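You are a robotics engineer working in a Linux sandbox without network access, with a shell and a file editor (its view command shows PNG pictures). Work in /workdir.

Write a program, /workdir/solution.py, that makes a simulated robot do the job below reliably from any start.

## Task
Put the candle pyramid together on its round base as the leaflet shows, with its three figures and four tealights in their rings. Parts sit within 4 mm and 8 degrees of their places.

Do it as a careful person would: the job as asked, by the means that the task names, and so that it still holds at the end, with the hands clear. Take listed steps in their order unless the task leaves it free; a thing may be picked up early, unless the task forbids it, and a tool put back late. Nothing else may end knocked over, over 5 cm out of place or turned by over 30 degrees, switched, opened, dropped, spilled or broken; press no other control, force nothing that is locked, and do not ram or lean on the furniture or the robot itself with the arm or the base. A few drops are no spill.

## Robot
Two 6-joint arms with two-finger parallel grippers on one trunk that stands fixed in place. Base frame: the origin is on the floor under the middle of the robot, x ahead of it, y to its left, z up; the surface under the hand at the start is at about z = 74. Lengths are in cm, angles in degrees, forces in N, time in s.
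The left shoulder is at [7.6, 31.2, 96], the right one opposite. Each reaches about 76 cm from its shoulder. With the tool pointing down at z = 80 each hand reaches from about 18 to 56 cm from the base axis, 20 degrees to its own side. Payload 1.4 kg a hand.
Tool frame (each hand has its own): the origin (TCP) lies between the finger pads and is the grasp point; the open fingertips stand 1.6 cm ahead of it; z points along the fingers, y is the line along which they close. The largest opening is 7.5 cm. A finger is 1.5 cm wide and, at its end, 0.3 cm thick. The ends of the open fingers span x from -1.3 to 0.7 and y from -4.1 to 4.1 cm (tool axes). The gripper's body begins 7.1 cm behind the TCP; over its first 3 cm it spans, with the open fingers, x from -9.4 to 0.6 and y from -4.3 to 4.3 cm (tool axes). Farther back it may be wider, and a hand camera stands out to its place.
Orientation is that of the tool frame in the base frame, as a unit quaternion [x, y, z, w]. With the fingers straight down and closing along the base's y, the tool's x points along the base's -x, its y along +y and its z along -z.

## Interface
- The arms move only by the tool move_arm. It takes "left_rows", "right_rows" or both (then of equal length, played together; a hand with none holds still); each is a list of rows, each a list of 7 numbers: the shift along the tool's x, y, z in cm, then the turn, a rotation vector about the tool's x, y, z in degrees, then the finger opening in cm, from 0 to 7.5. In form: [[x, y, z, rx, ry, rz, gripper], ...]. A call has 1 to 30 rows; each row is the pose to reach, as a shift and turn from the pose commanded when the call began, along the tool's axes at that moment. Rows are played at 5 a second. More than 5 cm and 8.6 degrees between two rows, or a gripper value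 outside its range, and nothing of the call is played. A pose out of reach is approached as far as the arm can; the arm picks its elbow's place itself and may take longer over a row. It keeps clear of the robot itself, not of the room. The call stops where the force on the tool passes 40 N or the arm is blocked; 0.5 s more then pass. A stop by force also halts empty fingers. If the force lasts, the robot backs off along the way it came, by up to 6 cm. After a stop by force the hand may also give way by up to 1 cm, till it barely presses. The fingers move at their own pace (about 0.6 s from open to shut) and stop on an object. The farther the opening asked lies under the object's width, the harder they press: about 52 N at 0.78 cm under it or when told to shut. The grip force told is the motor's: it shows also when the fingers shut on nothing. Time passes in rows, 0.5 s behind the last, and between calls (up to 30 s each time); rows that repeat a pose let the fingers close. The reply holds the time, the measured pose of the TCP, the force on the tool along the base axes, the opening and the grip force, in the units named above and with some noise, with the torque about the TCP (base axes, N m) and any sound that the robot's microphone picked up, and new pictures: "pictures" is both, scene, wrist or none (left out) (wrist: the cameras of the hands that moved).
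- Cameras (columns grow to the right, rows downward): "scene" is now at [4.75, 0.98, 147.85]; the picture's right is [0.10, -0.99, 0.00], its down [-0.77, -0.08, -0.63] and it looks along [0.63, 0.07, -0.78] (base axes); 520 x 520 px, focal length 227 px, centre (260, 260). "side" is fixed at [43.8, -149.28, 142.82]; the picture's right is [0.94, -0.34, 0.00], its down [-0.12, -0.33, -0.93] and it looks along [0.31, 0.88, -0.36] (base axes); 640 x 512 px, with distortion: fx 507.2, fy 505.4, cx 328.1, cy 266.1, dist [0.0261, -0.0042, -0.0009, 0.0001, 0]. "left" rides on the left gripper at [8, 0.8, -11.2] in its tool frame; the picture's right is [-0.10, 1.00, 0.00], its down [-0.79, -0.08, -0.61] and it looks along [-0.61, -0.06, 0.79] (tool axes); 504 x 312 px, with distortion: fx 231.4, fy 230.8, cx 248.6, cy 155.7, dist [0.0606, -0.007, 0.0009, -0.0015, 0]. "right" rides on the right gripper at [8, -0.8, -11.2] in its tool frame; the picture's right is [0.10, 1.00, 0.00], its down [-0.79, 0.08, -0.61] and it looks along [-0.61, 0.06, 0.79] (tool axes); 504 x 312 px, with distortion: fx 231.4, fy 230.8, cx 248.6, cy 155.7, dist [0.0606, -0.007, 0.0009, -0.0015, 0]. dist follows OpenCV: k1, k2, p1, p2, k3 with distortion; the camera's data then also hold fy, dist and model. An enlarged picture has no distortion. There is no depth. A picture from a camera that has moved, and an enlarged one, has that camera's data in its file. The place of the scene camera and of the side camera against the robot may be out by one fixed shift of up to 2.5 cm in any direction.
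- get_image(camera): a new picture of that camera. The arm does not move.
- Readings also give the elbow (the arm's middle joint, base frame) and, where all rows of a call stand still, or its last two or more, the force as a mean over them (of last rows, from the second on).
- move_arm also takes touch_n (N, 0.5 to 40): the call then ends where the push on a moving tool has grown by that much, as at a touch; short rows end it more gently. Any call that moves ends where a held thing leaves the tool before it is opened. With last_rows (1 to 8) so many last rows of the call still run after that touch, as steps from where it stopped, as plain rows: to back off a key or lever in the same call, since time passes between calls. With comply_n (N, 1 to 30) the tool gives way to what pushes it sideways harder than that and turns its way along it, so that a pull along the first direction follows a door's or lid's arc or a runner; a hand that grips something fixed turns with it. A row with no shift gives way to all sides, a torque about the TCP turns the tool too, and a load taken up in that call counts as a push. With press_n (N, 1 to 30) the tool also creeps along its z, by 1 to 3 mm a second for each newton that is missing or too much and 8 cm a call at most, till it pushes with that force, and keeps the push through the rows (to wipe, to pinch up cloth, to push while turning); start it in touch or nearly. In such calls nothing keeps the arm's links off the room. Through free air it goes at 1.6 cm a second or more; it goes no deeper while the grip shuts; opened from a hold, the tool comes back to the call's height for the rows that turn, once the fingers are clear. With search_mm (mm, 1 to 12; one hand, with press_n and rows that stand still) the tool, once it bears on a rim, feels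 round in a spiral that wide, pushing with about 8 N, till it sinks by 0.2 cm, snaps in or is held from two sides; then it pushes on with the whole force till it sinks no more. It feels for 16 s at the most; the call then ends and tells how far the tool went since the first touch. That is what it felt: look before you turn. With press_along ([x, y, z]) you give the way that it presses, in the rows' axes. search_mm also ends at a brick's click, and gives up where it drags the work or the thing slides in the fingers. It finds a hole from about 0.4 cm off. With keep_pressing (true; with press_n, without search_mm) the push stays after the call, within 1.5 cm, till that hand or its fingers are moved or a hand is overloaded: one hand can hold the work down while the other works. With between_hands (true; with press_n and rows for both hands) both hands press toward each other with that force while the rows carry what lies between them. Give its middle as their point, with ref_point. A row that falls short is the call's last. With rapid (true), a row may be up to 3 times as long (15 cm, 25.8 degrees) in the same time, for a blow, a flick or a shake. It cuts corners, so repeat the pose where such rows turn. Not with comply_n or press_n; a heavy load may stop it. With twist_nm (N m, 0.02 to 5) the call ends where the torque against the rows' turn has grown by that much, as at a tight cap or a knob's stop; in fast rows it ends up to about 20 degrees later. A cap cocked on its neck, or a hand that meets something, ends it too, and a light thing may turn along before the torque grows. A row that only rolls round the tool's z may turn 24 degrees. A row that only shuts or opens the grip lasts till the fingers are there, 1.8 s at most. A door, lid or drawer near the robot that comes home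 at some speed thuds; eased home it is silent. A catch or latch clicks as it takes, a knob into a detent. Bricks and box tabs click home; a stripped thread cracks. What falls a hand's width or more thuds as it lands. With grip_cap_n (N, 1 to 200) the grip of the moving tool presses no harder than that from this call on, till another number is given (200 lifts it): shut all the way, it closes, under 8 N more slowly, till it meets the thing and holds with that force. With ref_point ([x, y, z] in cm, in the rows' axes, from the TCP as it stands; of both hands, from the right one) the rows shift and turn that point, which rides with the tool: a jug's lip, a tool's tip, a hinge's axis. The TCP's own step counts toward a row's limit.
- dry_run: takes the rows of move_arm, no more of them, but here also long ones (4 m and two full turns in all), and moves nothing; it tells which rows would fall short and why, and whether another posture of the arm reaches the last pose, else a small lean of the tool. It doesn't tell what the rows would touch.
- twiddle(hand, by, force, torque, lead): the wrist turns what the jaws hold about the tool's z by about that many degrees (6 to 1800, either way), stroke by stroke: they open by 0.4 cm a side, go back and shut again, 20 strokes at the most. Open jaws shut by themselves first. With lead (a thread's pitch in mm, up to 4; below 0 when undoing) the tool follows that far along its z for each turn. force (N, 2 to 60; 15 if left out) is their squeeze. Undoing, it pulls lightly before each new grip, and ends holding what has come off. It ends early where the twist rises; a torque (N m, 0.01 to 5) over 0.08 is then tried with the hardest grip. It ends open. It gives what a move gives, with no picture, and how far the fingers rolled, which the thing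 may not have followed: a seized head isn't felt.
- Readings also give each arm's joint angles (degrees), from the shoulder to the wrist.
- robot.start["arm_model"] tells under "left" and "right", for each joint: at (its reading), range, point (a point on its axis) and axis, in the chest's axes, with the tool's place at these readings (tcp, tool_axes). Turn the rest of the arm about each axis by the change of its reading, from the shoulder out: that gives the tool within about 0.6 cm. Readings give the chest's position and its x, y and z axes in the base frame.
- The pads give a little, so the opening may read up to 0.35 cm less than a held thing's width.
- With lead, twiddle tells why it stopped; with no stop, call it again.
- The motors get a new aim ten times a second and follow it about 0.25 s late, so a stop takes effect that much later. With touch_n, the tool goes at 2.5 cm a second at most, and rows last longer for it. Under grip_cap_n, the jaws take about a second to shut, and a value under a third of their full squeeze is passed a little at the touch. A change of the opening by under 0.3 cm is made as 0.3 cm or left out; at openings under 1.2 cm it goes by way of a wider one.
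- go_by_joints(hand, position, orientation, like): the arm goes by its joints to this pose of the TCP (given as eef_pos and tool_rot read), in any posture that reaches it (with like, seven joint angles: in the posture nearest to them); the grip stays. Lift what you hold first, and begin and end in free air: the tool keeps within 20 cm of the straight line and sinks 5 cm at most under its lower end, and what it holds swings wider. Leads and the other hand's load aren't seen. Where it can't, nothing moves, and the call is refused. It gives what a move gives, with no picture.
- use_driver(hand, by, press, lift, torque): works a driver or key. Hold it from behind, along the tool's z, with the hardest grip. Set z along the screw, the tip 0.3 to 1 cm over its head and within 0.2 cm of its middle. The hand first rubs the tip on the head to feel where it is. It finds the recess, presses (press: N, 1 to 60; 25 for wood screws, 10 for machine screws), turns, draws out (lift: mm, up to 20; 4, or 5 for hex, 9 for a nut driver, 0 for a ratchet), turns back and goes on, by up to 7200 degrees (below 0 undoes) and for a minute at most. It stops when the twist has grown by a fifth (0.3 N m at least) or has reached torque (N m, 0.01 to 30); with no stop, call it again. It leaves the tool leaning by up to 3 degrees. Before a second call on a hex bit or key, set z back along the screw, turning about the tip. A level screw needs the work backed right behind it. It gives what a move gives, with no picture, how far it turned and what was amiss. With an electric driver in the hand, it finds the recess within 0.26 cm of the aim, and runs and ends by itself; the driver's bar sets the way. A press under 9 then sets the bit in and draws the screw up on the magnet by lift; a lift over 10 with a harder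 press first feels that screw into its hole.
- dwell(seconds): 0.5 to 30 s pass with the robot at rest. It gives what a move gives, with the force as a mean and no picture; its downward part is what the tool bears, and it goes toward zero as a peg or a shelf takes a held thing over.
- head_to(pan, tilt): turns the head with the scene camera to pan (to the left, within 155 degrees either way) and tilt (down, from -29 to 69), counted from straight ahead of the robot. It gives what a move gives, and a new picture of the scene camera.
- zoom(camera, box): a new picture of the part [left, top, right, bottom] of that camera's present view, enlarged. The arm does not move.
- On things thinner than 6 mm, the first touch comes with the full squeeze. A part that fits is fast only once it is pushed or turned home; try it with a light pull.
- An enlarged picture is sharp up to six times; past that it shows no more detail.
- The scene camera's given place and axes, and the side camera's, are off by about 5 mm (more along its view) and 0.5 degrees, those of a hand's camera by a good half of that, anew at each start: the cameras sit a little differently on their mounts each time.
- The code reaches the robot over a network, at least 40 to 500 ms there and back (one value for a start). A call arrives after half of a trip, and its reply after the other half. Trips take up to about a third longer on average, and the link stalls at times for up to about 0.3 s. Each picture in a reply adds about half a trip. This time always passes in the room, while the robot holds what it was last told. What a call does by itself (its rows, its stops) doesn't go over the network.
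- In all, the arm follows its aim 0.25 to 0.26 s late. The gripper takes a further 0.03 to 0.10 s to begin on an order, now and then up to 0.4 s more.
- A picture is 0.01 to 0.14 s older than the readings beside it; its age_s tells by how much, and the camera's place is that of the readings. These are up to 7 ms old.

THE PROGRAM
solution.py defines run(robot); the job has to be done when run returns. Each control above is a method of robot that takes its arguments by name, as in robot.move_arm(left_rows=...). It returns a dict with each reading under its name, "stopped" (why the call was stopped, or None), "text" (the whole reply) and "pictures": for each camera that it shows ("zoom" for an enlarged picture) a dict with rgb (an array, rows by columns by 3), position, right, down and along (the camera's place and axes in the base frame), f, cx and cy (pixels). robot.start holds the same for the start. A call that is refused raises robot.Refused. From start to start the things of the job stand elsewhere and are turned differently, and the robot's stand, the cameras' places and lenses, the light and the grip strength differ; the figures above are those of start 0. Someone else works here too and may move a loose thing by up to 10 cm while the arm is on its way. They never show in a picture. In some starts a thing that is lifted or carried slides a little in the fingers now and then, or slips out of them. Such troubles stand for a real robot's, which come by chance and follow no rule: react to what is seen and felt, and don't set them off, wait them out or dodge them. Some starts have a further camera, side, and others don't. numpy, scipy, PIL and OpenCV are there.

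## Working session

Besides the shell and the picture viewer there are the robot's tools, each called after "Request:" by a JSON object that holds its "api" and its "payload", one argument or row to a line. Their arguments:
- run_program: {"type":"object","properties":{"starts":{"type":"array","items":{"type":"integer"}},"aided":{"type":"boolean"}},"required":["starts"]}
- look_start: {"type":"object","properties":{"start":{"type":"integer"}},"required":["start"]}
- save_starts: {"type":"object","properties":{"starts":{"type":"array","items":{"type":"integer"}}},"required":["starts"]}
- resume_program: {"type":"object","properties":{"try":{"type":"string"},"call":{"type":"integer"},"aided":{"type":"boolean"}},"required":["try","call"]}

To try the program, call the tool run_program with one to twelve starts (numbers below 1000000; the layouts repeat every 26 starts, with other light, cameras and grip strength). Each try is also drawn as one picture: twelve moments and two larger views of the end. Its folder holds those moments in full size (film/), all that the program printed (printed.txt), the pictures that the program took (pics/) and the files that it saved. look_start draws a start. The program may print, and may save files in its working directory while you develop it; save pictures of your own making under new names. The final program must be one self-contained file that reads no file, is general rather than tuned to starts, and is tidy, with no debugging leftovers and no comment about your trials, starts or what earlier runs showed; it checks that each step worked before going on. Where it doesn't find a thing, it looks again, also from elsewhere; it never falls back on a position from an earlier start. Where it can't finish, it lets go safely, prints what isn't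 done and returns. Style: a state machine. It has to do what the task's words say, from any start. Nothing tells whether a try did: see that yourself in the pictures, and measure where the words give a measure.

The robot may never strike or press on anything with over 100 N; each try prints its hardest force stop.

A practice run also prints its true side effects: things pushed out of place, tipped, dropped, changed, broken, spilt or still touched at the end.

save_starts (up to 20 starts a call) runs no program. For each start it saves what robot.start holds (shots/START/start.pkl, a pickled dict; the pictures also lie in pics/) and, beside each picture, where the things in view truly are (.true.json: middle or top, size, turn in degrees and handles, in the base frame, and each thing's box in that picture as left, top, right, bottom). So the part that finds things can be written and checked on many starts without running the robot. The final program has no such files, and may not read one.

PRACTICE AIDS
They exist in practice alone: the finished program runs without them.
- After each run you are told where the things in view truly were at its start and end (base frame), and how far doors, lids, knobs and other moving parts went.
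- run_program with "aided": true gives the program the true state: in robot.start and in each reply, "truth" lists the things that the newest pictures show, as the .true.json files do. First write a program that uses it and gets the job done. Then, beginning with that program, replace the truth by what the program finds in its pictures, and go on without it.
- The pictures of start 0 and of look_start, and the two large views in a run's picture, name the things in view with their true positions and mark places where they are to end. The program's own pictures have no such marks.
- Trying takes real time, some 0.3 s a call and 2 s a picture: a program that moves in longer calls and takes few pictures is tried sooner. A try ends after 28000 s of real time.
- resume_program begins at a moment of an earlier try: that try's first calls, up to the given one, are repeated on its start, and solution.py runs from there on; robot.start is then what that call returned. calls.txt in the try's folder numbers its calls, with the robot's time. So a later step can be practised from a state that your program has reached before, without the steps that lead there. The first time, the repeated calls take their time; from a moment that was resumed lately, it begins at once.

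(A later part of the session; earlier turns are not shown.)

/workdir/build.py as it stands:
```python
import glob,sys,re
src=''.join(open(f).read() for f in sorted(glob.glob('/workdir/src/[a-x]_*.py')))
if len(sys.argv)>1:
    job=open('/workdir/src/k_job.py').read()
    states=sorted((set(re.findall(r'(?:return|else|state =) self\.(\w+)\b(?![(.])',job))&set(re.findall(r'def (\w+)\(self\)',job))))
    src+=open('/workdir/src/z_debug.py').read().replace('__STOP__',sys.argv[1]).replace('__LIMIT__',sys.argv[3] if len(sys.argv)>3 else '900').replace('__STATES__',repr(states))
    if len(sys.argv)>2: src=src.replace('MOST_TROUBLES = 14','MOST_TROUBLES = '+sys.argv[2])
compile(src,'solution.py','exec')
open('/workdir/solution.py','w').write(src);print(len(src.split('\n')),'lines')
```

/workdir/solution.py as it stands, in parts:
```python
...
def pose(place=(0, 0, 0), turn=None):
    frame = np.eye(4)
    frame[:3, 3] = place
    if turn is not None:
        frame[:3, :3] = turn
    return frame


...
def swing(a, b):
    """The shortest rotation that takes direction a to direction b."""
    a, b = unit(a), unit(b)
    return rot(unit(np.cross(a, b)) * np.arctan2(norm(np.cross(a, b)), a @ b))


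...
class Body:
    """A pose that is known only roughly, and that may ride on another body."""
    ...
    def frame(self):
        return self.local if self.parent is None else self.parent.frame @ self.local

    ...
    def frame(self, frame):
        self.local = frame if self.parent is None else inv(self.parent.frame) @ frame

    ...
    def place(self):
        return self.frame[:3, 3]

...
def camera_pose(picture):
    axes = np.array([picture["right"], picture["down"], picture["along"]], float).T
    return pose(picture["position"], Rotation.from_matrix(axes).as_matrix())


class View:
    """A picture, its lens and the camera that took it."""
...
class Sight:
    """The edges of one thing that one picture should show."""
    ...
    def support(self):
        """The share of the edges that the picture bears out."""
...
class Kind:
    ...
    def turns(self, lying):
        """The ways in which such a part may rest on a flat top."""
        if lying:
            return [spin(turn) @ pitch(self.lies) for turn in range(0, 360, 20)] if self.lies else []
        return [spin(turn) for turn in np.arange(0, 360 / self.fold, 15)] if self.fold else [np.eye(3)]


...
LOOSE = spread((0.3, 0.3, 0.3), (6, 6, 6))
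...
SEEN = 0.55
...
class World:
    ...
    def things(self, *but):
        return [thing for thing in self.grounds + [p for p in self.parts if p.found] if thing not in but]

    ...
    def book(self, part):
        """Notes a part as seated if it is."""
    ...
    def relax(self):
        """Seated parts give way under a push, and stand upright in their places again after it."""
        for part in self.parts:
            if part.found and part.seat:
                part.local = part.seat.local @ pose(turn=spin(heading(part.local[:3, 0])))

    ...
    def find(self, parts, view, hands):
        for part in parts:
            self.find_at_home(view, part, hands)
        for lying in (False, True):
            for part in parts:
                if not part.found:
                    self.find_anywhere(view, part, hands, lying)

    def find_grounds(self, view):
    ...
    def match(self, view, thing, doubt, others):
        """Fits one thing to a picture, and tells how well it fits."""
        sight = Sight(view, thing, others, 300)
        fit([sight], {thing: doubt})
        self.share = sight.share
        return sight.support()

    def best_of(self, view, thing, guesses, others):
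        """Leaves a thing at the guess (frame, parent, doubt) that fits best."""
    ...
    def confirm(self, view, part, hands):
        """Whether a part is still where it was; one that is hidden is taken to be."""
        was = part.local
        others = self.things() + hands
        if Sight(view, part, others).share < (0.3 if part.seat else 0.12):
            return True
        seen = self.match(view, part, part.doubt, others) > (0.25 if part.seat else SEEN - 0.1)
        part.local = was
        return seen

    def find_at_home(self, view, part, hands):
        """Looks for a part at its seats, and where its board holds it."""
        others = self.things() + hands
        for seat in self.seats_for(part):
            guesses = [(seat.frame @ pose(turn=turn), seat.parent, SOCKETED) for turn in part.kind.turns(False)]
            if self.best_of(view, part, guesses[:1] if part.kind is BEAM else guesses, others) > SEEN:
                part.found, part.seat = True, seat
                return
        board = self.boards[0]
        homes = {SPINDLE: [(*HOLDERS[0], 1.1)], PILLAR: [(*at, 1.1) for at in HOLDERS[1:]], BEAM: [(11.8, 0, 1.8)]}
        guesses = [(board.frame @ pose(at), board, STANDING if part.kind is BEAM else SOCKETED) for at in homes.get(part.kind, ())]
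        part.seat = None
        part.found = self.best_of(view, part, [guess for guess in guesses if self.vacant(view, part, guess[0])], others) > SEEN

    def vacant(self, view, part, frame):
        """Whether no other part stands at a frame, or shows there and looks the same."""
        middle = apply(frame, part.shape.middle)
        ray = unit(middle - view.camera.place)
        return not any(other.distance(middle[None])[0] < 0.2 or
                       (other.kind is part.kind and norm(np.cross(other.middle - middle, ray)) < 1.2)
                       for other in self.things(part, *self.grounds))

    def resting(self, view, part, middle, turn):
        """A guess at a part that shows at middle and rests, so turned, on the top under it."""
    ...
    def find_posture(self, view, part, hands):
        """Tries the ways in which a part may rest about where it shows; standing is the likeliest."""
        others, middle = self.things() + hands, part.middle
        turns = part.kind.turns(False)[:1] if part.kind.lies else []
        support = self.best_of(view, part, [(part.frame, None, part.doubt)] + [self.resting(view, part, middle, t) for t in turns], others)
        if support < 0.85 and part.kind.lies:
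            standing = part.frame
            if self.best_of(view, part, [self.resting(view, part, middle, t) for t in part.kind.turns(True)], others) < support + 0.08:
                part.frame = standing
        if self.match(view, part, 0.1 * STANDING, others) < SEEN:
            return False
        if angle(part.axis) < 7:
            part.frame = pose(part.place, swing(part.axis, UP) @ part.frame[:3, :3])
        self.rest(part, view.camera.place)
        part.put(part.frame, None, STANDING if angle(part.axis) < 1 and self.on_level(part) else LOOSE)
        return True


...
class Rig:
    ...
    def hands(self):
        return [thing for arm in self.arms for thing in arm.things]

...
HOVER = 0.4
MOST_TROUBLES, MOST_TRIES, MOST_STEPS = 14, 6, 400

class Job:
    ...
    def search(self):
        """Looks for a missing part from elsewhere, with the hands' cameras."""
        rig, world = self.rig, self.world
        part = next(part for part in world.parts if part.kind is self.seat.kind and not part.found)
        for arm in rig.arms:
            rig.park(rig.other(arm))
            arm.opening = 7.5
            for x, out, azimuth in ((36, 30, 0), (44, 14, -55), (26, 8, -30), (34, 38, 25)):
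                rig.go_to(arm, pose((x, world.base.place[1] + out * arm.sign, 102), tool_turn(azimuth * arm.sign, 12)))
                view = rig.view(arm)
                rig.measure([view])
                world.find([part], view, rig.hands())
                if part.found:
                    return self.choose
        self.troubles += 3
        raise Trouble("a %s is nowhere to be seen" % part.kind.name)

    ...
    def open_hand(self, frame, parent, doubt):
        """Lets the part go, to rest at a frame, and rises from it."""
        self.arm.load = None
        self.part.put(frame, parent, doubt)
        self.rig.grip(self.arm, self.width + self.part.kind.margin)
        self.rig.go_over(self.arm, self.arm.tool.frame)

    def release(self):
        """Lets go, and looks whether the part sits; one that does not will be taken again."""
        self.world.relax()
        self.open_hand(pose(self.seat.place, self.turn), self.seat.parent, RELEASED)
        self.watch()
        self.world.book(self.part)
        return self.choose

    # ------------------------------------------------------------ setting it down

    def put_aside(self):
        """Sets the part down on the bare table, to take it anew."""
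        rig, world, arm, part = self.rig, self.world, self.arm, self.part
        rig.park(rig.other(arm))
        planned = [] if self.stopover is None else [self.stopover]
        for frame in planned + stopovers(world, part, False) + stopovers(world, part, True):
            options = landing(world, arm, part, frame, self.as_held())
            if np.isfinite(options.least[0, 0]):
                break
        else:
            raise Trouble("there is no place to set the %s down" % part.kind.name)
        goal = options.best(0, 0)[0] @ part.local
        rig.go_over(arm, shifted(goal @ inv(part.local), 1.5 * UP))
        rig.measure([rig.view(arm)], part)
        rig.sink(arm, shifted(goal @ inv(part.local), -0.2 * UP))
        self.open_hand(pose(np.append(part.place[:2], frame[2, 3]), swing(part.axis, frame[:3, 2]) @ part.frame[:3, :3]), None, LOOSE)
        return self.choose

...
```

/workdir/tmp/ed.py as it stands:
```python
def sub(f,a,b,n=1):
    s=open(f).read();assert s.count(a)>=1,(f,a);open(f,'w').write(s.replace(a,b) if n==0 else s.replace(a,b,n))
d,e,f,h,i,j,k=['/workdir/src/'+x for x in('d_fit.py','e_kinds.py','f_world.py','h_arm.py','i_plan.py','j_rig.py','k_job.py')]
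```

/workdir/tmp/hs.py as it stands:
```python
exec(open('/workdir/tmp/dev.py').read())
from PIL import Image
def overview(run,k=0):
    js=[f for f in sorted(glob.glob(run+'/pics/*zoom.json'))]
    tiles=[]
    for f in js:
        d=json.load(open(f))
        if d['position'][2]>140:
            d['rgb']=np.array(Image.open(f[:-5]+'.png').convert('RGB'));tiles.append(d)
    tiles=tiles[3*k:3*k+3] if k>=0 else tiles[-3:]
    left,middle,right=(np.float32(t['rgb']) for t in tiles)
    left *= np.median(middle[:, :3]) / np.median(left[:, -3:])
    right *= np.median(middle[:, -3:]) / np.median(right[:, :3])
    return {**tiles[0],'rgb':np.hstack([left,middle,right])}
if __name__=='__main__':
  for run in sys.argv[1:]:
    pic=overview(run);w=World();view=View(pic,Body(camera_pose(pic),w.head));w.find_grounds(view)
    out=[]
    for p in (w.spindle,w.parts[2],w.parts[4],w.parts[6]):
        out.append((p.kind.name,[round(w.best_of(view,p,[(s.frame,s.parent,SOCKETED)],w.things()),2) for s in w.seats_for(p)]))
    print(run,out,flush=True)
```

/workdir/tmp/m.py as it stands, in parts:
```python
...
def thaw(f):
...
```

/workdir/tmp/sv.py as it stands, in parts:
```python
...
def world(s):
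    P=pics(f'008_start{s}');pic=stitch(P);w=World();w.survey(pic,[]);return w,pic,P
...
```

```bash
cd /workdir && cat > tmp/hs3.py <<'EOF'
exec(open('/workdir/tmp/hs.py').read().split("if __name__")[0])
exec(open('/workdir/tmp/m.py').read().split("if __name__")[0].split('\n',1)[1])
for run,m,k in (('runs/018_start87','m0261',1),):
    rig,V=thaw(run+'/%s.pkl'%m);w=rig.world
    pic=overview(run,k);view=View(pic,Body(camera_pose(pic),w.head));w.relax();w.find_grounds(view)
    out=[]
    for p in w.parts:
        was=p.local;sh=Sight(view,p,w.things()).share;s=w.match(view,p,p.doubt,w.things());p.local=was
        out.append('%s %.2f/%.2f'%(p.kind.name[:3],s,sh))
    print(run[5:],' '.join(out),flush=True)
EOF
OMP_NUM_THREADS=1 timeout 250 python tmp/hs3.py; awk 'length>140' solution.py | wc -l; awk 'length>132' solution.py | wc -l; python - <<'EOF'
import ast,re
s=open('/workdir/solution.py').read();t=ast.parse(s)
names=set()
for n in ast.walk(t):
    if isinstance(n,(ast.FunctionDef,ast.ClassDef)):names.add(n.name)
for n in t.body:
    if isinstance(n,ast.Assign):
        for x in ast.walk(n.targets[0]):
            if isinstance(x,ast.Name):names.add(x.id)
print([n for n in names if len(re.findall(r'\b'+n+r'\b',s))<2])
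attrs=set(re.findall(r'self\.(\w+)',s))
print([a for a in attrs if len(re.findall(r'\.'+a+r'\b',s))<2])
EOF
python -m pyflakes solution.py 2>&1 | head; cat src/c_shape.py
```

```text
018_start87 spi 0.87/0.42 tur 0.89/0.85 pil 0.90/0.68 pil 0.88/0.69 cro 0.97/0.86 fan 0.89/0.82 tea 0.95/0.68 tea 0.94/0.82 tea 0.95/0.81 tea 0.88/0.82 sno 0.72/0.56 fir 0.19/0.74 fir 0.78/0.62
0
3
[]
['sitter', 'confirm', 'orient', 'let_go', 'grasp', 'approach', 'release', 'lower', 'edge_maps', 'find_anywhere', 'post_watcher', 'find_at_home', 'bend_elbow', 'find_grounds']
python3.13: No module named pyflakes


# ---------------------------------------------------------------- shapes

class Shape:
    """A rigid thing made of turned and flat-faced pieces."""

    def __init__(self, grain=0.12):
        self.grain = grain
        self.cones = np.zeros((0, 7))
        self.hulls = []
        self.creases = np.zeros((0, 14))
        self.skin = np.zeros((0, 3))

    def _crease(self, points, tangent, normal_a, normal_b, cue_a, cue_b):
        columns = [np.broadcast_to(c, points.shape) for c in (points, tangent, normal_a, normal_b)]
        self.creases = np.vstack([self.creases, np.hstack(columns + [np.tile([cue_a, cue_b], (len(points), 1))])])

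    def _cover(self, points):
        self.skin = np.vstack([self.skin, points])
        self.middle = (self.skin.min(0) + self.skin.max(0)) / 2
        self.radius = np.linalg.norm(self.skin - self.middle, axis=1).max()
        return self

    def turned(self, profile, cue=PLAIN, at=(0.0, 0.0), grain=None, sharp=0.93):
        """Adds a turned piece; the profile runs outward at the foot, up, and inward at the top."""
        cues = [p[2] if len(p) > 2 else cue for p in profile]
        profile = np.array([p[:2] for p in profile], float)
        steps = unit(np.diff(profile, axis=0))
        self.cones = np.vstack([self.cones, [[*at, *profile[i], *profile[i + 1], cues[i]] for i in range(len(steps))]])
        for i in range(0 if np.allclose(profile[0], profile[-1]) else 1, len(steps)):
            (radius, height), before, after = profile[i], steps[i - 1], steps[i]
            cue_before = cues[(i - 1) % len(steps)]
            turn = np.linspace(0, 2 * np.pi, 8 * int(1.5 + 0.785 * radius / (grain or self.grain)), endpoint=False)
            out = np.stack([np.cos(turn), np.sin(turn), 0 * turn], 1)
            if radius > 0.05 and (before @ after < sharp or cue_before != cues[i]):
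                self._crease(out * radius + [*at, height], np.cross(UP, out), out * before[1] - UP * before[0],
                             out * after[1] - UP * after[0], cue_before, cues[i])
            self._cover(out[::4] * radius + [*at, height])
        return self

    def line(self, start, end, normal_a, normal_b, cue_a, cue_b, grain=None):
        """Adds a straight edge with face a on its right, as seen from outside."""
        start, end = np.array(start, float), np.array(end, float)
        count = int(1.3 + norm(end - start) / (grain or 2 * self.grain))
        share = (np.arange(count)[:, None] + 0.5) / count
        self._crease(start + share * (end - start), unit(end - start), normal_a, normal_b, cue_a, cue_b)
        return self

    def hull(self, corners, cue=PLAIN, grain=None, drawn=lambda start, end: True):
        """Adds the convex piece that the corners span."""
        hull = ConvexHull(corners)
        self.hulls.append(np.unique(hull.equations.round(5), axis=0))
        for face, (vertices, others) in enumerate(zip(hull.simplices, hull.neighbors)):
            for k, other in enumerate(others):
                a, b = hull.equations[[face, other], :3]
                start, end = hull.points[np.delete(vertices, k)]
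                if other > face and a @ b < 0.99:
                    if (end - start) @ np.cross(b, a) < 0:
                        start, end = end, start
                    self._cover(np.linspace(start, end, int(2 + norm(end - start))))
                    if drawn(start, end):
                        self.line(start, end, a, b, cue, cue, grain)
        return self

    def edges(self, eye):
        """Rows of point, tangent, way into the material, cue and weight, for the edges that face an eye."""
        c = self.creases
        sight = unit(eye - c[:, :3])
        a, b = np.sum(c[:, 6:9] * sight, 1) > 0, np.sum(c[:, 9:12] * sight, 1) > 0
        inner = a & b & (c[:, 12] == c[:, 13])
        use_a = a & (~b | CUES[c[:, 12].astype(int)].any(1))
        inward = np.where(use_a[:, None], np.cross(c[:, 3:6], c[:, 6:9]), np.cross(c[:, 9:12], c[:, 3:6]))
        cue = np.where(inner, PLAIN, np.where(use_a, c[:, 12], c[:, 13]))
        rows = [np.column_stack([c[:, :6], inward, cue, np.where(inner, 0.4, 1)])[a | b]]
        for x, y, r0, z0, r1, z1, cue in self.cones[self.cones[:, 5] - self.cones[:, 3] > 0.04]:
            away = eye[:2] - (x, y)
            cosine = (r0 + (r1 - r0) * (eye[2] - z0) / (z1 - z0)) / (norm(away) + 1e-9)
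            count = int(1.3 + (z1 - z0) / self.grain)
            for side in (-1, 1) if abs(cosine) < 0.98 else ():
                turn = np.arctan2(away[1], away[0]) + side * np.arccos(cosine)
                out = np.array([np.cos(turn), np.sin(turn), 0])
                low, high = out * r0 + (x, y, z0), out * r1 + (x, y, z1)
                row = np.tile([*low, *(high - low) / np.hypot(r1 - r0, z1 - z0), *-out, cue, 1], (count, 1))
                row[:, :3] += (np.arange(count)[:, None] + 0.5) / count * (high - low)
                rows.append(row)
        return np.vstack(rows)

    def hides(self, eye, points):
        """Which points the shape hides from an eye, all in the shape's frame."""
        ray = points - eye
        length = np.linalg.norm(ray, axis=1)
        along = np.clip(ray @ (self.middle - eye) / length ** 2, 0, 1)
        near = np.linalg.norm(eye + ray * along[:, None] - self.middle, axis=1) < self.radius + 0.1
        if not near.any():
            return near
        ray, limit = ray[near], (1 - 0.07 / length[near])[:, None]
        with np.errstate(all="ignore"):
            x, y, r0, z0, r1, z1, _ = self.cones.T
            ex, ey, (dx, dy, dz) = eye[0] - x, eye[1] - y, ray.T[:, :, None]
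            flat = np.abs(z1 - z0) < 1e-6
            t = (z0 - eye[2]) / dz
            radius = np.hypot(ex + t * dx, ey + t * dy)
            hidden = np.any(flat & (t > 0) & (t < limit) & ((radius - r0) * (radius - r1) < 0), 1)
            slope = (r1 - r0) / (z1 - z0)
            start = r0 + slope * (eye[2] - z0)
            a = dx * dx + dy * dy - (slope * dz) ** 2
            b = ex * dx + ey * dy - start * slope * dz
            root = np.sqrt(b * b - a * (ex * ex + ey * ey - start * start))
            for t in ((-b - root) / a, (-b + root) / a):
                z = eye[2] + t * dz
                hidden |= np.any(~flat & (t > 0) & (t < limit) & ((z - z0) * (z - z1) < 0), 1)
            for planes in self.hulls:
                closing = ray @ planes[:, :3].T
                t = -(planes[:, :3] @ eye + planes[:, 3]) / closing
                enter, leave = np.where(closing < 0, t, 0).max(1), np.where(closing >= 0, t, 9).min(1)
                hidden |= (enter + 1e-3 < leave) & (enter < limit[:, 0])
        near[near] = hidden
        return near

    def distance(self, points):
        """About how far points lie outside the shape, with its holes taken as filled."""
        x, y, r0, z0, r1, z1, _ = self.cones[self.cones[:, 5] > self.cones[:, 3]].T.astype(points.dtype)
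        height = points[:, 2:]
        out = np.hypot(points[:, :1] - x, points[:, 1:2] - y) - r0 - (r1 - r0) * np.clip((height - z0) / (z1 - z0), 0, 1)
        over = np.maximum(z0 - height, height - z1)
        gaps = np.hypot(np.maximum(out, 0), np.maximum(over, 0)) + np.minimum(np.maximum(out, over), 0)
        return np.min([gaps.min(1, initial=99)] + [(points @ p[:, :3].T + p[:, 3]).max(1) for p in self.hulls], 0)


def block(low, high):
    return np.array([[x, y, z] for x in (low[0], high[0]) for y in (low[1], high[1]) for z in (low[2], high[2])], float)
```

```bash
cd /workdir && python - <<'EOF'
exec(open('/workdir/tmp/ed.py').read())
sub(f,'''        if Sight(view, part, others).share < (0.3 if part.seat else 0.12):
            return True
        seen = self.match(view, part, part.doubt, others) > (0.25 if part.seat else SEEN - 0.1)
''','''        share = Sight(view, part, others).share
        if share < (0.3 if part.seat else 0.12):
            return True
        seen = self.match(view, part, part.doubt, others) > (0.25 if part.seat and share < 0.55 else SEEN - 0.1)
''')
sub(k,'''                world.find([part], view, rig.hands())
                if part.found:
                    return self.choose
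''','''                world.find([part], view, rig.hands())
                if part.found and Sight(view, part, world.things() + rig.hands()).support() > SEEN + 0.08:
                    return self.choose
                part.found, part.seat = False, None
''')
sub(k,'''        self.world.book(self.part)
        return self.choose
''','''        self.world.book(self.part)
        print("The %s %s." % (self.part.kind.name, "is in its place" if self.part.seat else "does not sit yet"))
        return self.choose
''')
sub(k,'14, 6, 400','14, 6, 260')
sub(k,'''        self.open_hand(pose(np.append(part.place[:2], frame[2, 3]), swing(part.axis, frame[:3, 2]) @ part.frame[:3, :3]), None, LOOSE)
''','''        rest = pose(np.append(part.place[:2], frame[2, 3]), swing(part.axis, frame[:3, 2]) @ part.frame[:3, :3])
        self.open_hand(rest, None, LOOSE)
''')
EOF
python build.py; awk 'length>128 {print NR": "length}' solution.py; for r in 018_start80 018_start63 018_start87; do grep -c -E "^\[[0-9]+\] [0-9]+s cpu" runs/$r/printed.txt; done; grep -n "while\|open(" solution.py
```

```text
1799 lines
511: 130
513: 132
734: 129
835: 129
903: 131
940: 139
943: 135
1213: 130
1268: 131
1424: 130
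116
118
114
```

```bash
cd /workdir && python - <<'EOF'
exec(open('/workdir/tmp/ed.py').read())
sub(f,'''        support = self.best_of(view, part, [(part.frame, None, part.doubt)] + [self.resting(view, part, middle, t) for t in turns], others)
''','''        guesses = [(part.frame, None, part.doubt)] + [self.resting(view, part, middle, turn) for turn in turns]
        support = self.best_of(view, part, guesses, others)
''')
sub(f,'''            standing = part.frame
            if self.best_of(view, part, [self.resting(view, part, middle, t) for t in part.kind.turns(True)], others) < support + 0.08:
''','''            standing, guesses = part.frame, [self.resting(view, part, middle, turn) for turn in part.kind.turns(True)]
            if self.best_of(view, part, guesses, others) < support + 0.08:
''')
sub(f,'''        part.seat = None
        part.found = self.best_of(view, part, [guess for guess in guesses if self.vacant(view, part, guess[0])], others) > SEEN
''','''        part.seat, guesses = None, [guess for guess in guesses if self.vacant(view, part, guess[0])]
        part.found = self.best_of(view, part, guesses, others) > SEEN
''')
EOF
python build.py; awk 'length>128 {print NR": "$0}' solution.py; cp -r src old/src5; cp solution.py old/final_v5.py
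```

```text
1800 lines
511:     shape = Shape().turned([(0, 0), (11, 0), (11, low - 0.45), (10.87, low - 0.13), (10.55, low), (0, low)], grain=0.5, sharp=0.1)
513:         shape.turned([(1.96, low), (2.275, low), (2.275, low + 0.6), (2.055, low + 0.6), (1.96, low + 0.5), (1.96, low)], BRASS, at)
734:         self.parts = [Part(kind) for kind in (SPINDLE, TURNTABLE, PILLAR, PILLAR, BEAM, FAN, *[TEALIGHT] * 4, SNOWMAN, FIR, FIR)]
835:                 fit([Sight(view, thing) for thing in self.grounds], {view.camera: free, **dict.fromkeys(self.grounds, 4 * flat)},
903:         guesses = [(board.frame @ pose(at), board, STANDING if part.kind is BEAM else SOCKETED) for at in homes.get(part.kind, ())]
1214:             frames.append(pose(np.append((spot - turn @ part.shape.middle)[:2], TABLE - (part.shape.skin @ turn[2]).min()), turn))
1269:         count = int(max((norm(goal[:3, 3] - start[:3, 3]) + 1.2 * bow) / 2.4, np.degrees(np.abs(ends[1] - ends[0]).max()) / 6)) + 1
1425:         tiles = [self.robot.zoom(camera="scene", box=[left, 190, left + 130, 320])["pictures"]["zoom"] for left in (55, 185, 315)]
```

Request:
{"api": "run_program", "payload": {
  "starts": [13,14,15,16]
}}

```text
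start 13: the program ran to its end; ended at 830 s after 462 calls; force stops 0; side effects: none; picture: runs/020_start13/film.png
truly, at the start (base frame, cm): round pyramid base middle [51.5, -3.0, 75.5], turned -90.0 degrees; pyramid spindle middle [60.0, 14.0, 81.7], turned -90.0 degrees; turned pyramid pillar middle [54.0, 14.0, 79.9], turned -90.0 degrees; turned pyramid pillar middle [48.0, 14.0, 79.9], turned -90.0 degrees; red cross beam middle [66.3, 22.0, 76.2], turned -90.0 degrees; white pyramid turntable middle [55.7, 26.5, 76.7], turned -90.0 degrees; turned snowman figure middle [53.7, 18.2, 77.6], turned 76.0 degrees; turned fir figure middle [41.8, 38.5, 76.6], turned 142.0 degrees; turned fir figure middle [46.9, 20.9, 77.6], turned 156.0 degrees; wooden fan wheel middle [62.1, -35.7, 77.6], turned 5.0 degrees; red pyramid tealight middle [43.0, -20.8, 75.8], turned -90.0 degrees; red pyramid tealight middle [46.3, -31.6, 75.8], turned -47.0 degrees; red pyramid tealight middle [45.4, -40.0, 75.4], turned -86.0 degrees; red pyramid tealight middle [50.0, -20.8, 75.8], turned -90.0 degrees; fan wheel board middle [54.5, -28.0, 75.2], turned -90.0 degrees; pillar board middle [54.5, 22.0, 75.2], turned -90.0 degrees
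truly, at the end (base frame, cm): round pyramid base middle [51.5, -3.0, 75.5], turned -90.0 degrees; pyramid spindle middle [51.5, -3.0, 82.5], turned -129.0 degrees; turned pyramid pillar middle [51.5, 4.6, 80.7], turned -97.0 degrees; turned pyramid pillar middle [51.5, -10.6, 80.7], turned -113.0 degrees; red cross beam middle [51.6, -3.0, 84.9], turned -90.0 degrees; white pyramid turntable middle [51.5, -3.0, 79.3], turned -85.0 degrees; turned snowman figure middle [48.1, -3.3, 80.9], turned 103.0 degrees; turned fir figure middle [53.1, 0.2, 80.9], turned 117.0 degrees; turned fir figure middle [53.5, -5.8, 80.9], turned -159.0 degrees; wooden fan wheel middle [51.5, -3.0, 90.0], turned 46.0 degrees; red pyramid tealight middle [45.8, 2.8, 76.6], turned -60.0 degrees; red pyramid tealight middle [57.4, 2.8, 76.6], turned -12.0 degrees; red pyramid tealight middle [45.7, -8.7, 76.6], turned -6.0 degrees; red pyramid tealight middle [57.3, -8.8, 76.6], turned -83.0 degrees
The tealight is in its place.
The tealight is in its place.
The tealight is in its place.
The tealight is in its place.
The spindle is in its place.
The turntable is in its place.
The fir is in its place.
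The fir is in its place.
The snowman is in its place.
The pillar is in its place.
The pillar is in its place.
Trouble: something on the table has been moved.
The cross beam is in its place.
The fan wheel is in its place.

start 14: the program ran to its end; ended at 1056 s after 560 calls; force stops 0; side effects: none; picture: runs/020_start14/film.png
truly, at the start (base frame, cm): round pyramid base middle [55.0, 8.0, 75.5], turned -92.0 degrees; pyramid spindle middle [60.0, 24.0, 81.7], turned -90.0 degrees; turned pyramid pillar middle [54.0, 24.0, 79.9], turned -90.0 degrees; turned pyramid pillar middle [48.0, 24.0, 79.9], turned -90.0 degrees; red cross beam middle [66.3, 32.0, 76.2], turned -90.0 degrees; white pyramid turntable middle [55.7, 36.5, 76.7], turned -90.0 degrees; turned snowman figure middle [45.4, 32.6, 77.6], turned 93.0 degrees; turned fir figure middle [35.1, 38.7, 76.6], turned 149.0 degrees; turned fir figure middle [52.5, 28.0, 77.6], turned -124.0 degrees; wooden fan wheel middle [59.7, -19.5, 77.6], turned -90.0 degrees; red pyramid tealight middle [43.0, -10.8, 75.8], turned -90.0 degrees; red pyramid tealight middle [43.0, -20.7, 75.8], turned 105.0 degrees; red pyramid tealight middle [38.7, -30.4, 74.8], turned -136.0 degrees; red pyramid tealight middle [50.0, -10.8, 75.8], turned -90.0 degrees; pillar board middle [54.5, 32.0, 75.2], turned -90.0 degrees; fan wheel board middle [54.5, -18.0, 75.2], turned -90.0 degrees
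truly, at the end (base frame, cm): round pyramid base middle [55.0, 8.0, 75.5], turned -92.0 degrees; pyramid spindle middle [55.0, 8.0, 82.5], turned -115.0 degrees; turned pyramid pillar middle [54.8, 0.4, 80.7], turned -106.0 degrees; turned pyramid pillar middle [55.3, 15.6, 80.7], turned -99.0 degrees; red cross beam middle [55.1, 8.1, 84.9], turned -92.0 degrees; white pyramid turntable middle [55.1, 8.1, 79.3], turned -92.0 degrees; turned snowman figure middle [51.5, 8.2, 80.9], turned 84.0 degrees; turned fir figure middle [57.0, 11.0, 80.9], turned 102.0 degrees; turned fir figure middle [56.7, 5.0, 80.9], turned -90.0 degrees; wooden fan wheel middle [55.1, 8.0, 90.0], turned -47.0 degrees; red pyramid tealight middle [61.1, 13.6, 76.6], turned -63.0 degrees; red pyramid tealight middle [49.4, 14.0, 76.6], turned 141.0 degrees; red pyramid tealight middle [49.0, 2.4, 76.6], turned -131.0 degrees; red pyramid tealight middle [60.7, 2.0, 76.6], turned -69.0 degrees
The tealight is in its place.
The tealight is in its place.
The tealight is in its place.
The tealight is in its place.
The spindle is in its place.
The turntable is in its place.
The fir is in its place.
The fir is in its place.
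The snowman is in its place.
The pillar is in its place.
The pillar is in its place.
The cross beam is in its place.
The fan wheel is in its place.

start 15: the program ran to its end; ended at 1138 s after 543 calls; force stops 0; side effects: none; picture: runs/020_start15/film.png
truly, at the start (base frame, cm): round pyramid base middle [52.9, 7.5, 75.5], turned -92.0 degrees; pyramid spindle middle [60.0, 24.0, 81.7], turned -90.0 degrees; turned pyramid pillar middle [54.0, 24.0, 79.9], turned -90.0 degrees; turned pyramid pillar middle [48.0, 24.0, 79.9], turned -90.0 degrees; red cross beam middle [66.3, 32.0, 76.2], turned -90.0 degrees; white pyramid turntable middle [55.7, 36.5, 76.7], turned -90.0 degrees; turned snowman figure middle [59.2, 28.8, 77.6], turned 102.0 degrees; turned fir figure middle [45.7, 48.4, 76.6], turned 171.0 degrees; turned fir figure middle [44.9, 30.4, 77.6], turned 157.0 degrees; wooden fan wheel middle [64.0, -25.4, 77.6], turned -171.0 degrees; red pyramid tealight middle [50.9, -18.0, 75.8], turned 92.0 degrees; red pyramid tealight middle [43.0, -18.0, 75.8], turned -90.0 degrees; red pyramid tealight middle [35.4, -30.2, 74.8], turned -8.0 degrees; red pyramid tealight middle [49.7, -25.9, 75.8], turned 25.0 degrees; fan wheel board middle [54.5, -18.0, 75.2], turned -90.0 degrees; pillar board middle [54.5, 32.0, 75.2], turned -90.0 degrees
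truly, at the end (base frame, cm): round pyramid base middle [52.9, 7.5, 75.5], turned -92.0 degrees; pyramid spindle middle [53.0, 7.5, 82.5], turned -108.0 degrees; turned pyramid pillar middle [52.7, -0.1, 80.7], turned -113.0 degrees; turned pyramid pillar middle [53.2, 15.1, 80.7], turned -100.0 degrees; red cross beam middle [53.0, 7.4, 84.9], turned -91.0 degrees; white pyramid turntable middle [53.0, 7.5, 79.3], turned -92.0 degrees; turned snowman figure middle [49.5, 7.6, 80.9], turned 129.0 degrees; turned fir figure middle [54.6, 4.4, 80.9], turned 139.0 degrees; turned fir figure middle [54.9, 10.4, 80.9], turned 145.0 degrees; wooden fan wheel middle [53.0, 7.5, 90.0], turned -137.0 degrees; red pyramid tealight middle [47.4, 13.5, 76.6], turned 127.0 degrees; red pyramid tealight middle [59.0, 13.1, 76.6], turned -55.0 degrees; red pyramid tealight middle [47.0, 1.9, 76.6], turned 34.0 degrees; red pyramid tealight middle [58.6, 1.6, 76.6], turned 53.0 degrees
The tealight is in its place.
The tealight is in its place.
The tealight is in its place.
The tealight is in its place.
The spindle is in its place.
The turntable is in its place.
The fir is in its place.
The fir is in its place.
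The snowman is in its place.
The pillar is in its place.
The pillar is in its place.
The cross beam is in its place.
The fan wheel is in its place.

start 16: the program ran to its end; ended at 908 s after 474 calls; force stops 0; side effects: none; picture: runs/020_start16/film.png
truly, at the start (base frame, cm): round pyramid base middle [51.9, 2.8, 75.5], turned -88.0 degrees; pyramid spindle middle [60.0, 19.0, 81.7], turned -90.0 degrees; turned pyramid pillar middle [54.0, 19.0, 79.9], turned -90.0 degrees; turned pyramid pillar middle [48.0, 19.0, 79.9], turned -90.0 degrees; red cross beam middle [66.3, 27.0, 76.2], turned -90.0 degrees; white pyramid turntable middle [47.8, 34.4, 76.7], turned 80.0 degrees; turned snowman figure middle [54.6, 22.9, 77.6], turned -56.0 degrees; turned fir figure middle [35.4, 32.3, 76.6], turned 58.0 degrees; turned fir figure middle [43.6, 20.4, 77.6], turned 43.0 degrees; wooden fan wheel middle [58.6, -30.0, 77.7], turned 84.0 degrees; red pyramid tealight middle [43.0, -15.8, 75.8], turned -90.0 degrees; red pyramid tealight middle [43.0, -23.0, 75.8], turned -90.0 degrees; red pyramid tealight middle [36.1, -32.1, 74.8], turned -125.0 degrees; red pyramid tealight middle [53.4, -13.7, 75.8], turned 115.0 degrees; fan wheel board middle [54.5, -23.0, 75.2], turned -90.0 degrees; pillar board middle [54.5, 27.0, 75.2], turned -90.0 degrees
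truly, at the end (base frame, cm): round pyramid base middle [51.9, 2.8, 75.5], turned -88.0 degrees; pyramid spindle middle [51.9, 2.8, 82.5], turned -104.0 degrees; turned pyramid pillar middle [51.7, 10.4, 80.7], turned -104.0 degrees; turned pyramid pillar middle [52.2, -4.8, 80.7], turned -104.0 degrees; red cross beam middle [52.0, 2.8, 84.9], turned -88.0 degrees; white pyramid turntable middle [52.0, 2.8, 79.3], turned 38.0 degrees; turned snowman figure middle [48.6, 2.3, 80.9], turned -11.0 degrees; turned fir figure middle [53.3, 6.0, 80.9], turned 75.0 degrees; turned fir figure middle [54.2, 0.1, 80.9], turned 98.0 degrees; wooden fan wheel middle [51.9, 2.8, 90.0], turned 139.0 degrees; red pyramid tealight middle [57.6, 8.8, 76.6], turned -59.0 degrees; red pyramid tealight middle [46.0, 8.4, 76.6], turned -58.0 degrees; red pyramid tealight middle [46.3, -3.1, 76.6], turned -86.0 degrees; red pyramid tealight middle [58.0, -2.8, 76.6], turned 123.0 degrees
The tealight is in its place.
The tealight is in its place.
The tealight is in its place.
The tealight is in its place.
The spindle is in its place.
The turntable is in its place.
The fir is in its place.
The fir is in its place.
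The snowman is in its place.
The pillar is in its place.
The pillar is in its place.
The cross beam is in its place.
The fan wheel is in its place.
```

```bash
cd /workdir && cmp solution.py old/final_v5.py && echo same && ls runs | tail -6
```

```text
same
019_start31
019_start33
020_start13
020_start14
020_start15
020_start16
```

View /workdir/runs/020_start15/film.png

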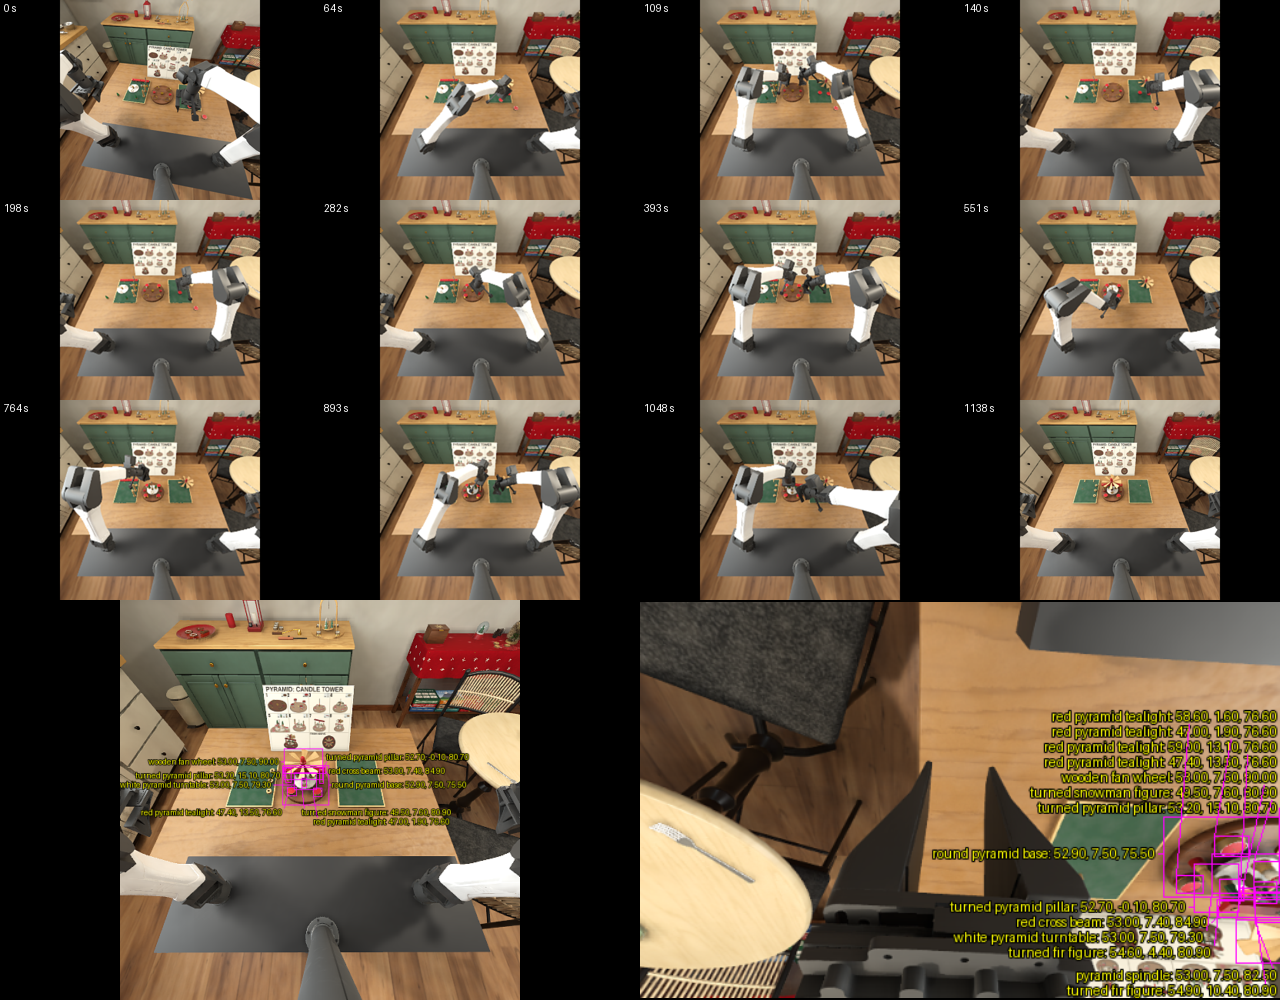

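Request:
{"api": "run_program", "payload": {
  "starts": [17,18,19,20]
}}

```text
start 17: the program ran to its end; ended at 955 s after 527 calls; force stops 0; side effects: none; picture: runs/021_start17/film.png
truly, at the start (base frame, cm): round pyramid base middle [51.5, 7.0, 75.5], turned -90.0 degrees; pyramid spindle middle [60.0, 23.1, 81.7], turned -92.0 degrees; turned pyramid pillar middle [54.0, 23.3, 79.9], turned -92.0 degrees; turned pyramid pillar middle [48.0, 23.5, 79.9], turned -92.0 degrees; red cross beam middle [66.6, 30.8, 76.2], turned -92.0 degrees; white pyramid turntable middle [56.2, 35.7, 76.7], turned -92.0 degrees; turned snowman figure middle [43.7, 34.2, 77.6], turned -92.0 degrees; turned fir figure middle [43.3, 45.7, 76.6], turned -88.0 degrees; turned fir figure middle [47.4, 29.0, 77.6], turned 7.0 degrees; wooden fan wheel middle [59.7, -19.5, 77.6], turned -90.0 degrees; red pyramid tealight middle [43.0, -10.8, 75.8], turned -90.0 degrees; red pyramid tealight middle [43.0, -18.0, 75.8], turned -90.0 degrees; red pyramid tealight middle [43.0, -32.6, 74.8], turned 20.0 degrees; red pyramid tealight middle [45.4, -24.6, 75.8], turned -80.0 degrees; fan wheel board middle [54.5, -18.0, 75.2], turned -90.0 degrees; pillar board middle [54.8, 31.3, 75.2], turned -92.0 degrees
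truly, at the end (base frame, cm): round pyramid base middle [51.5, 7.0, 75.5], turned -90.0 degrees; pyramid spindle middle [51.5, 7.0, 82.5], turned -112.0 degrees; turned pyramid pillar middle [51.6, 14.6, 80.7], turned -105.0 degrees; turned pyramid pillar middle [51.6, -0.6, 80.7], turned -105.0 degrees; red cross beam middle [51.6, 7.0, 84.9], turned -90.0 degrees; white pyramid turntable middle [51.5, 7.0, 79.3], turned -88.0 degrees; turned snowman figure middle [48.1, 6.9, 80.9], turned -100.0 degrees; turned fir figure middle [53.4, 4.0, 80.9], turned -108.0 degrees; turned fir figure middle [53.2, 10.1, 80.9], turned -42.0 degrees; wooden fan wheel middle [51.5, 7.0, 90.0], turned -44.0 degrees; red pyramid tealight middle [57.4, 12.8, 76.6], turned -60.0 degrees; red pyramid tealight middle [57.4, 1.2, 76.6], turned -67.0 degrees; red pyramid tealight middle [45.7, 1.3, 76.6], turned 56.0 degrees; red pyramid tealight middle [45.7, 12.8, 76.6], turned -42.0 degrees
The tealight is in its place.
The tealight is in its place.
The tealight is in its place.
The tealight is in its place.
The spindle is in its place.
The turntable is in its place.
The fir is in its place.
The fir is in its place.
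The snowman is in its place.
The pillar is in its place.
The pillar is in its place.
The cross beam is in its place.
The fan wheel is in its place.

start 18: the program ran to its end; ended at 1108 s after 608 calls; force stops 0; side effects: none; picture: runs/021_start18/film.png
truly, at the start (base frame, cm): round pyramid base middle [52.6, 12.7, 75.5], turned -87.0 degrees; pyramid spindle middle [60.3, 28.7, 81.7], turned -90.0 degrees; turned pyramid pillar middle [54.3, 28.8, 79.9], turned -90.0 degrees; turned pyramid pillar middle [48.3, 28.8, 79.9], turned -90.0 degrees; red cross beam middle [66.6, 36.7, 76.2], turned -90.0 degrees; white pyramid turntable middle [56.0, 41.2, 76.7], turned -90.0 degrees; turned snowman figure middle [49.3, 33.1, 77.6], turned 16.0 degrees; turned fir figure middle [46.6, 50.0, 76.6], turned 144.0 degrees; turned fir figure middle [43.6, 33.8, 77.6], turned -90.0 degrees; wooden fan wheel middle [59.7, -17.5, 77.7], turned 4.0 degrees; red pyramid tealight middle [43.0, -5.8, 75.8], turned -90.0 degrees; red pyramid tealight middle [43.0, -13.0, 75.8], turned -90.0 degrees; red pyramid tealight middle [38.5, -23.4, 75.3], turned 83.0 degrees; red pyramid tealight middle [50.0, -5.8, 75.8], turned -90.0 degrees; pillar board middle [54.8, 36.7, 75.2], turned -90.0 degrees; fan wheel board middle [54.5, -13.0, 75.2], turned -90.0 degrees
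truly, at the end (base frame, cm): round pyramid base middle [52.6, 12.7, 75.5], turned -88.0 degrees; pyramid spindle middle [52.6, 12.7, 82.5], turned -111.0 degrees; turned pyramid pillar middle [52.2, 20.3, 80.7], turned -121.0 degrees; turned pyramid pillar middle [52.9, 5.1, 80.7], turned -125.0 degrees; red cross beam middle [52.6, 12.8, 84.9], turned -88.0 degrees; white pyramid turntable middle [52.6, 12.7, 79.3], turned -88.0 degrees; turned snowman figure middle [46.1, 12.5, 78.2], turned 129.0 degrees; turned fir figure middle [54.2, 15.8, 80.9], turned -9.0 degrees; turned fir figure middle [54.5, 9.7, 80.9], turned -105.0 degrees; wooden fan wheel middle [52.6, 12.7, 90.0], turned 44.0 degrees; red pyramid tealight middle [58.1, 18.8, 76.6], turned -58.0 degrees; red pyramid tealight middle [46.6, 18.2, 76.6], turned -57.0 degrees; red pyramid tealight middle [47.0, 6.6, 76.6], turned -146.0 degrees; red pyramid tealight middle [58.6, 7.2, 76.6], turned -80.0 degrees; pillar board middle [54.8, 36.8, 75.2], turned -90.0 degrees
The tealight is in its place.
The tealight is in its place.
The tealight is in its place.
The tealight is in its place.
The spindle is in its place.
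The turntable is in its place.
The fir is in its place.
Trouble: the fir or its seat does not show where it should.
The fir is in its place.
The snowman is in its place.
The pillar is in its place.
The pillar is in its place.
The cross beam is in its place.
Trouble: something on the table has been moved.
The fan wheel is in its place.

start 19: the program ran to its end; ended at 1046 s after 571 calls; force stops 0; side effects: none; picture: runs/021_start19/film.png
truly, at the start (base frame, cm): round pyramid base middle [56.5, 17.0, 75.5], turned -90.0 degrees; pyramid spindle middle [65.0, 34.0, 81.7], turned -90.0 degrees; turned pyramid pillar middle [59.0, 34.0, 79.9], turned -90.0 degrees; turned pyramid pillar middle [53.0, 34.0, 79.9], turned -90.0 degrees; red cross beam middle [71.3, 42.0, 76.2], turned -90.0 degrees; white pyramid turntable middle [60.7, 46.5, 76.7], turned -90.0 degrees; turned snowman figure middle [48.3, 44.5, 77.6], turned -90.0 degrees; turned fir figure middle [40.0, 49.9, 76.6], turned 56.0 degrees; turned fir figure middle [53.0, 45.5, 77.6], turned 72.0 degrees; wooden fan wheel middle [66.9, -6.9, 77.6], turned 175.0 degrees; red pyramid tealight middle [48.0, -0.8, 75.8], turned -90.0 degrees; red pyramid tealight middle [48.0, -8.0, 75.8], turned -90.0 degrees; red pyramid tealight middle [44.0, -18.0, 75.4], turned 27.0 degrees; red pyramid tealight middle [55.0, -0.8, 75.8], turned -90.0 degrees
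truly, at the end (base frame, cm): round pyramid base middle [56.5, 17.0, 75.5], turned -90.0 degrees; pyramid spindle middle [56.5, 17.0, 82.5], turned -102.0 degrees; turned pyramid pillar middle [56.5, 24.6, 80.7], turned -101.0 degrees; turned pyramid pillar middle [56.6, 9.4, 80.7], turned -113.0 degrees; red cross beam middle [71.3, 42.0, 76.2], turned -90.0 degrees; white pyramid turntable middle [56.5, 17.0, 79.3], turned -64.0 degrees; turned snowman figure middle [53.3, 15.5, 80.9], turned -95.0 degrees; turned fir figure middle [56.7, 20.4, 80.9], turned 9.0 degrees; turned fir figure middle [59.4, 15.0, 80.9], turned -179.0 degrees; wooden fan wheel middle [66.9, -6.9, 77.6], turned 175.0 degrees; red pyramid tealight middle [62.4, 11.2, 76.6], turned -75.0 degrees; red pyramid tealight middle [62.3, 22.8, 76.6], turned -52.0 degrees; red pyramid tealight middle [50.8, 11.2, 76.6], turned 42.0 degrees; red pyramid tealight middle [50.8, 22.8, 76.6], turned -67.0 degrees
The tealight is in its place.
The tealight is in its place.
The tealight is in its place.
The tealight does not sit yet.
The spindle is in its place.
The turntable is in its place.
Trouble: something on the table has been moved.
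Trouble: something on the table has been moved.
The fir is in its place.
The fir is in its place.
The snowman is in its place.
The pillar is in its place.
The pillar is in its place.
Trouble: no hand can bring the cross beam to its place.
Trouble: no hand can bring the cross beam to its place.
Trouble: no hand can bring the cross beam to its place.
Trouble: no hand can bring the cross beam to its place.
Trouble: no hand can bring the cross beam to its place.
Trouble: no hand can bring the cross beam to its place.
Trouble: no hand can bring the cross beam to its place.
Not done: a cross beam is not in its place.
Not done: a fan wheel is not in its place.

start 20: the program ran to its end; ended at 996 s after 499 calls; force stops 0; side effects: none; picture: runs/021_start20/film.png
truly, at the start (base frame, cm): round pyramid base middle [54.9, 8.7, 75.5], turned -90.0 degrees; pyramid spindle middle [60.0, 24.0, 81.7], turned -90.0 degrees; turned pyramid pillar middle [54.0, 24.0, 79.9], turned -90.0 degrees; turned pyramid pillar middle [48.0, 24.0, 79.9], turned -90.0 degrees; red cross beam middle [66.3, 32.0, 76.2], turned -90.0 degrees; white pyramid turntable middle [55.7, 36.5, 76.7], turned -90.0 degrees; turned snowman figure middle [43.3, 34.5, 77.6], turned -90.0 degrees; turned fir figure middle [49.0, 48.9, 76.6], turned 41.0 degrees; turned fir figure middle [47.1, 29.7, 77.6], turned 48.0 degrees; wooden fan wheel middle [63.1, -19.4, 77.7], turned -165.0 degrees; red pyramid tealight middle [43.0, -10.8, 75.8], turned -90.0 degrees; red pyramid tealight middle [43.0, -18.0, 75.8], turned -90.0 degrees; red pyramid tealight middle [40.5, -34.1, 74.8], turned 59.0 degrees; red pyramid tealight middle [50.0, -10.8, 75.8], turned -90.0 degrees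; fan wheel board middle [54.5, -18.0, 75.2], turned -90.0 degrees; pillar board middle [54.5, 32.0, 75.2], turned -90.0 degrees
truly, at the end (base frame, cm): round pyramid base middle [54.9, 8.7, 75.5], turned -90.0 degrees; pyramid spindle middle [54.9, 8.8, 82.5], turned -111.0 degrees; turned pyramid pillar middle [54.9, 16.3, 80.7], turned -98.0 degrees; turned pyramid pillar middle [54.9, 1.1, 80.7], turned -105.0 degrees; red cross beam middle [54.9, 8.7, 84.9], turned -90.0 degrees; white pyramid turntable middle [54.8, 8.7, 79.3], turned -89.0 degrees; turned snowman figure middle [51.3, 8.7, 80.9], turned -89.0 degrees; turned fir figure middle [56.6, 5.8, 80.9], turned 12.0 degrees; turned fir figure middle [56.5, 11.8, 80.9], turned -57.0 degrees; wooden fan wheel middle [54.9, 8.8, 90.1], turned -135.0 degrees; red pyramid tealight middle [49.1, 14.6, 76.6], turned -61.0 degrees; red pyramid tealight middle [60.7, 3.0, 76.6], turned -38.0 degrees; red pyramid tealight middle [49.1, 3.0, 76.6], turned 103.0 degrees; red pyramid tealight middle [60.7, 14.5, 76.6], turned -61.0 degrees
Trouble: the tealight is not where it was.
The tealight is in its place.
The tealight is in its place.
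The tealight is in its place.
The tealight is in its place.
The spindle is in its place.
The turntable is in its place.
The fir is in its place.
The fir is in its place.
The snowman is in its place.
The pillar is in its place.
The pillar is in its place.
The cross beam is in its place.
The fan wheel is in its place.
```

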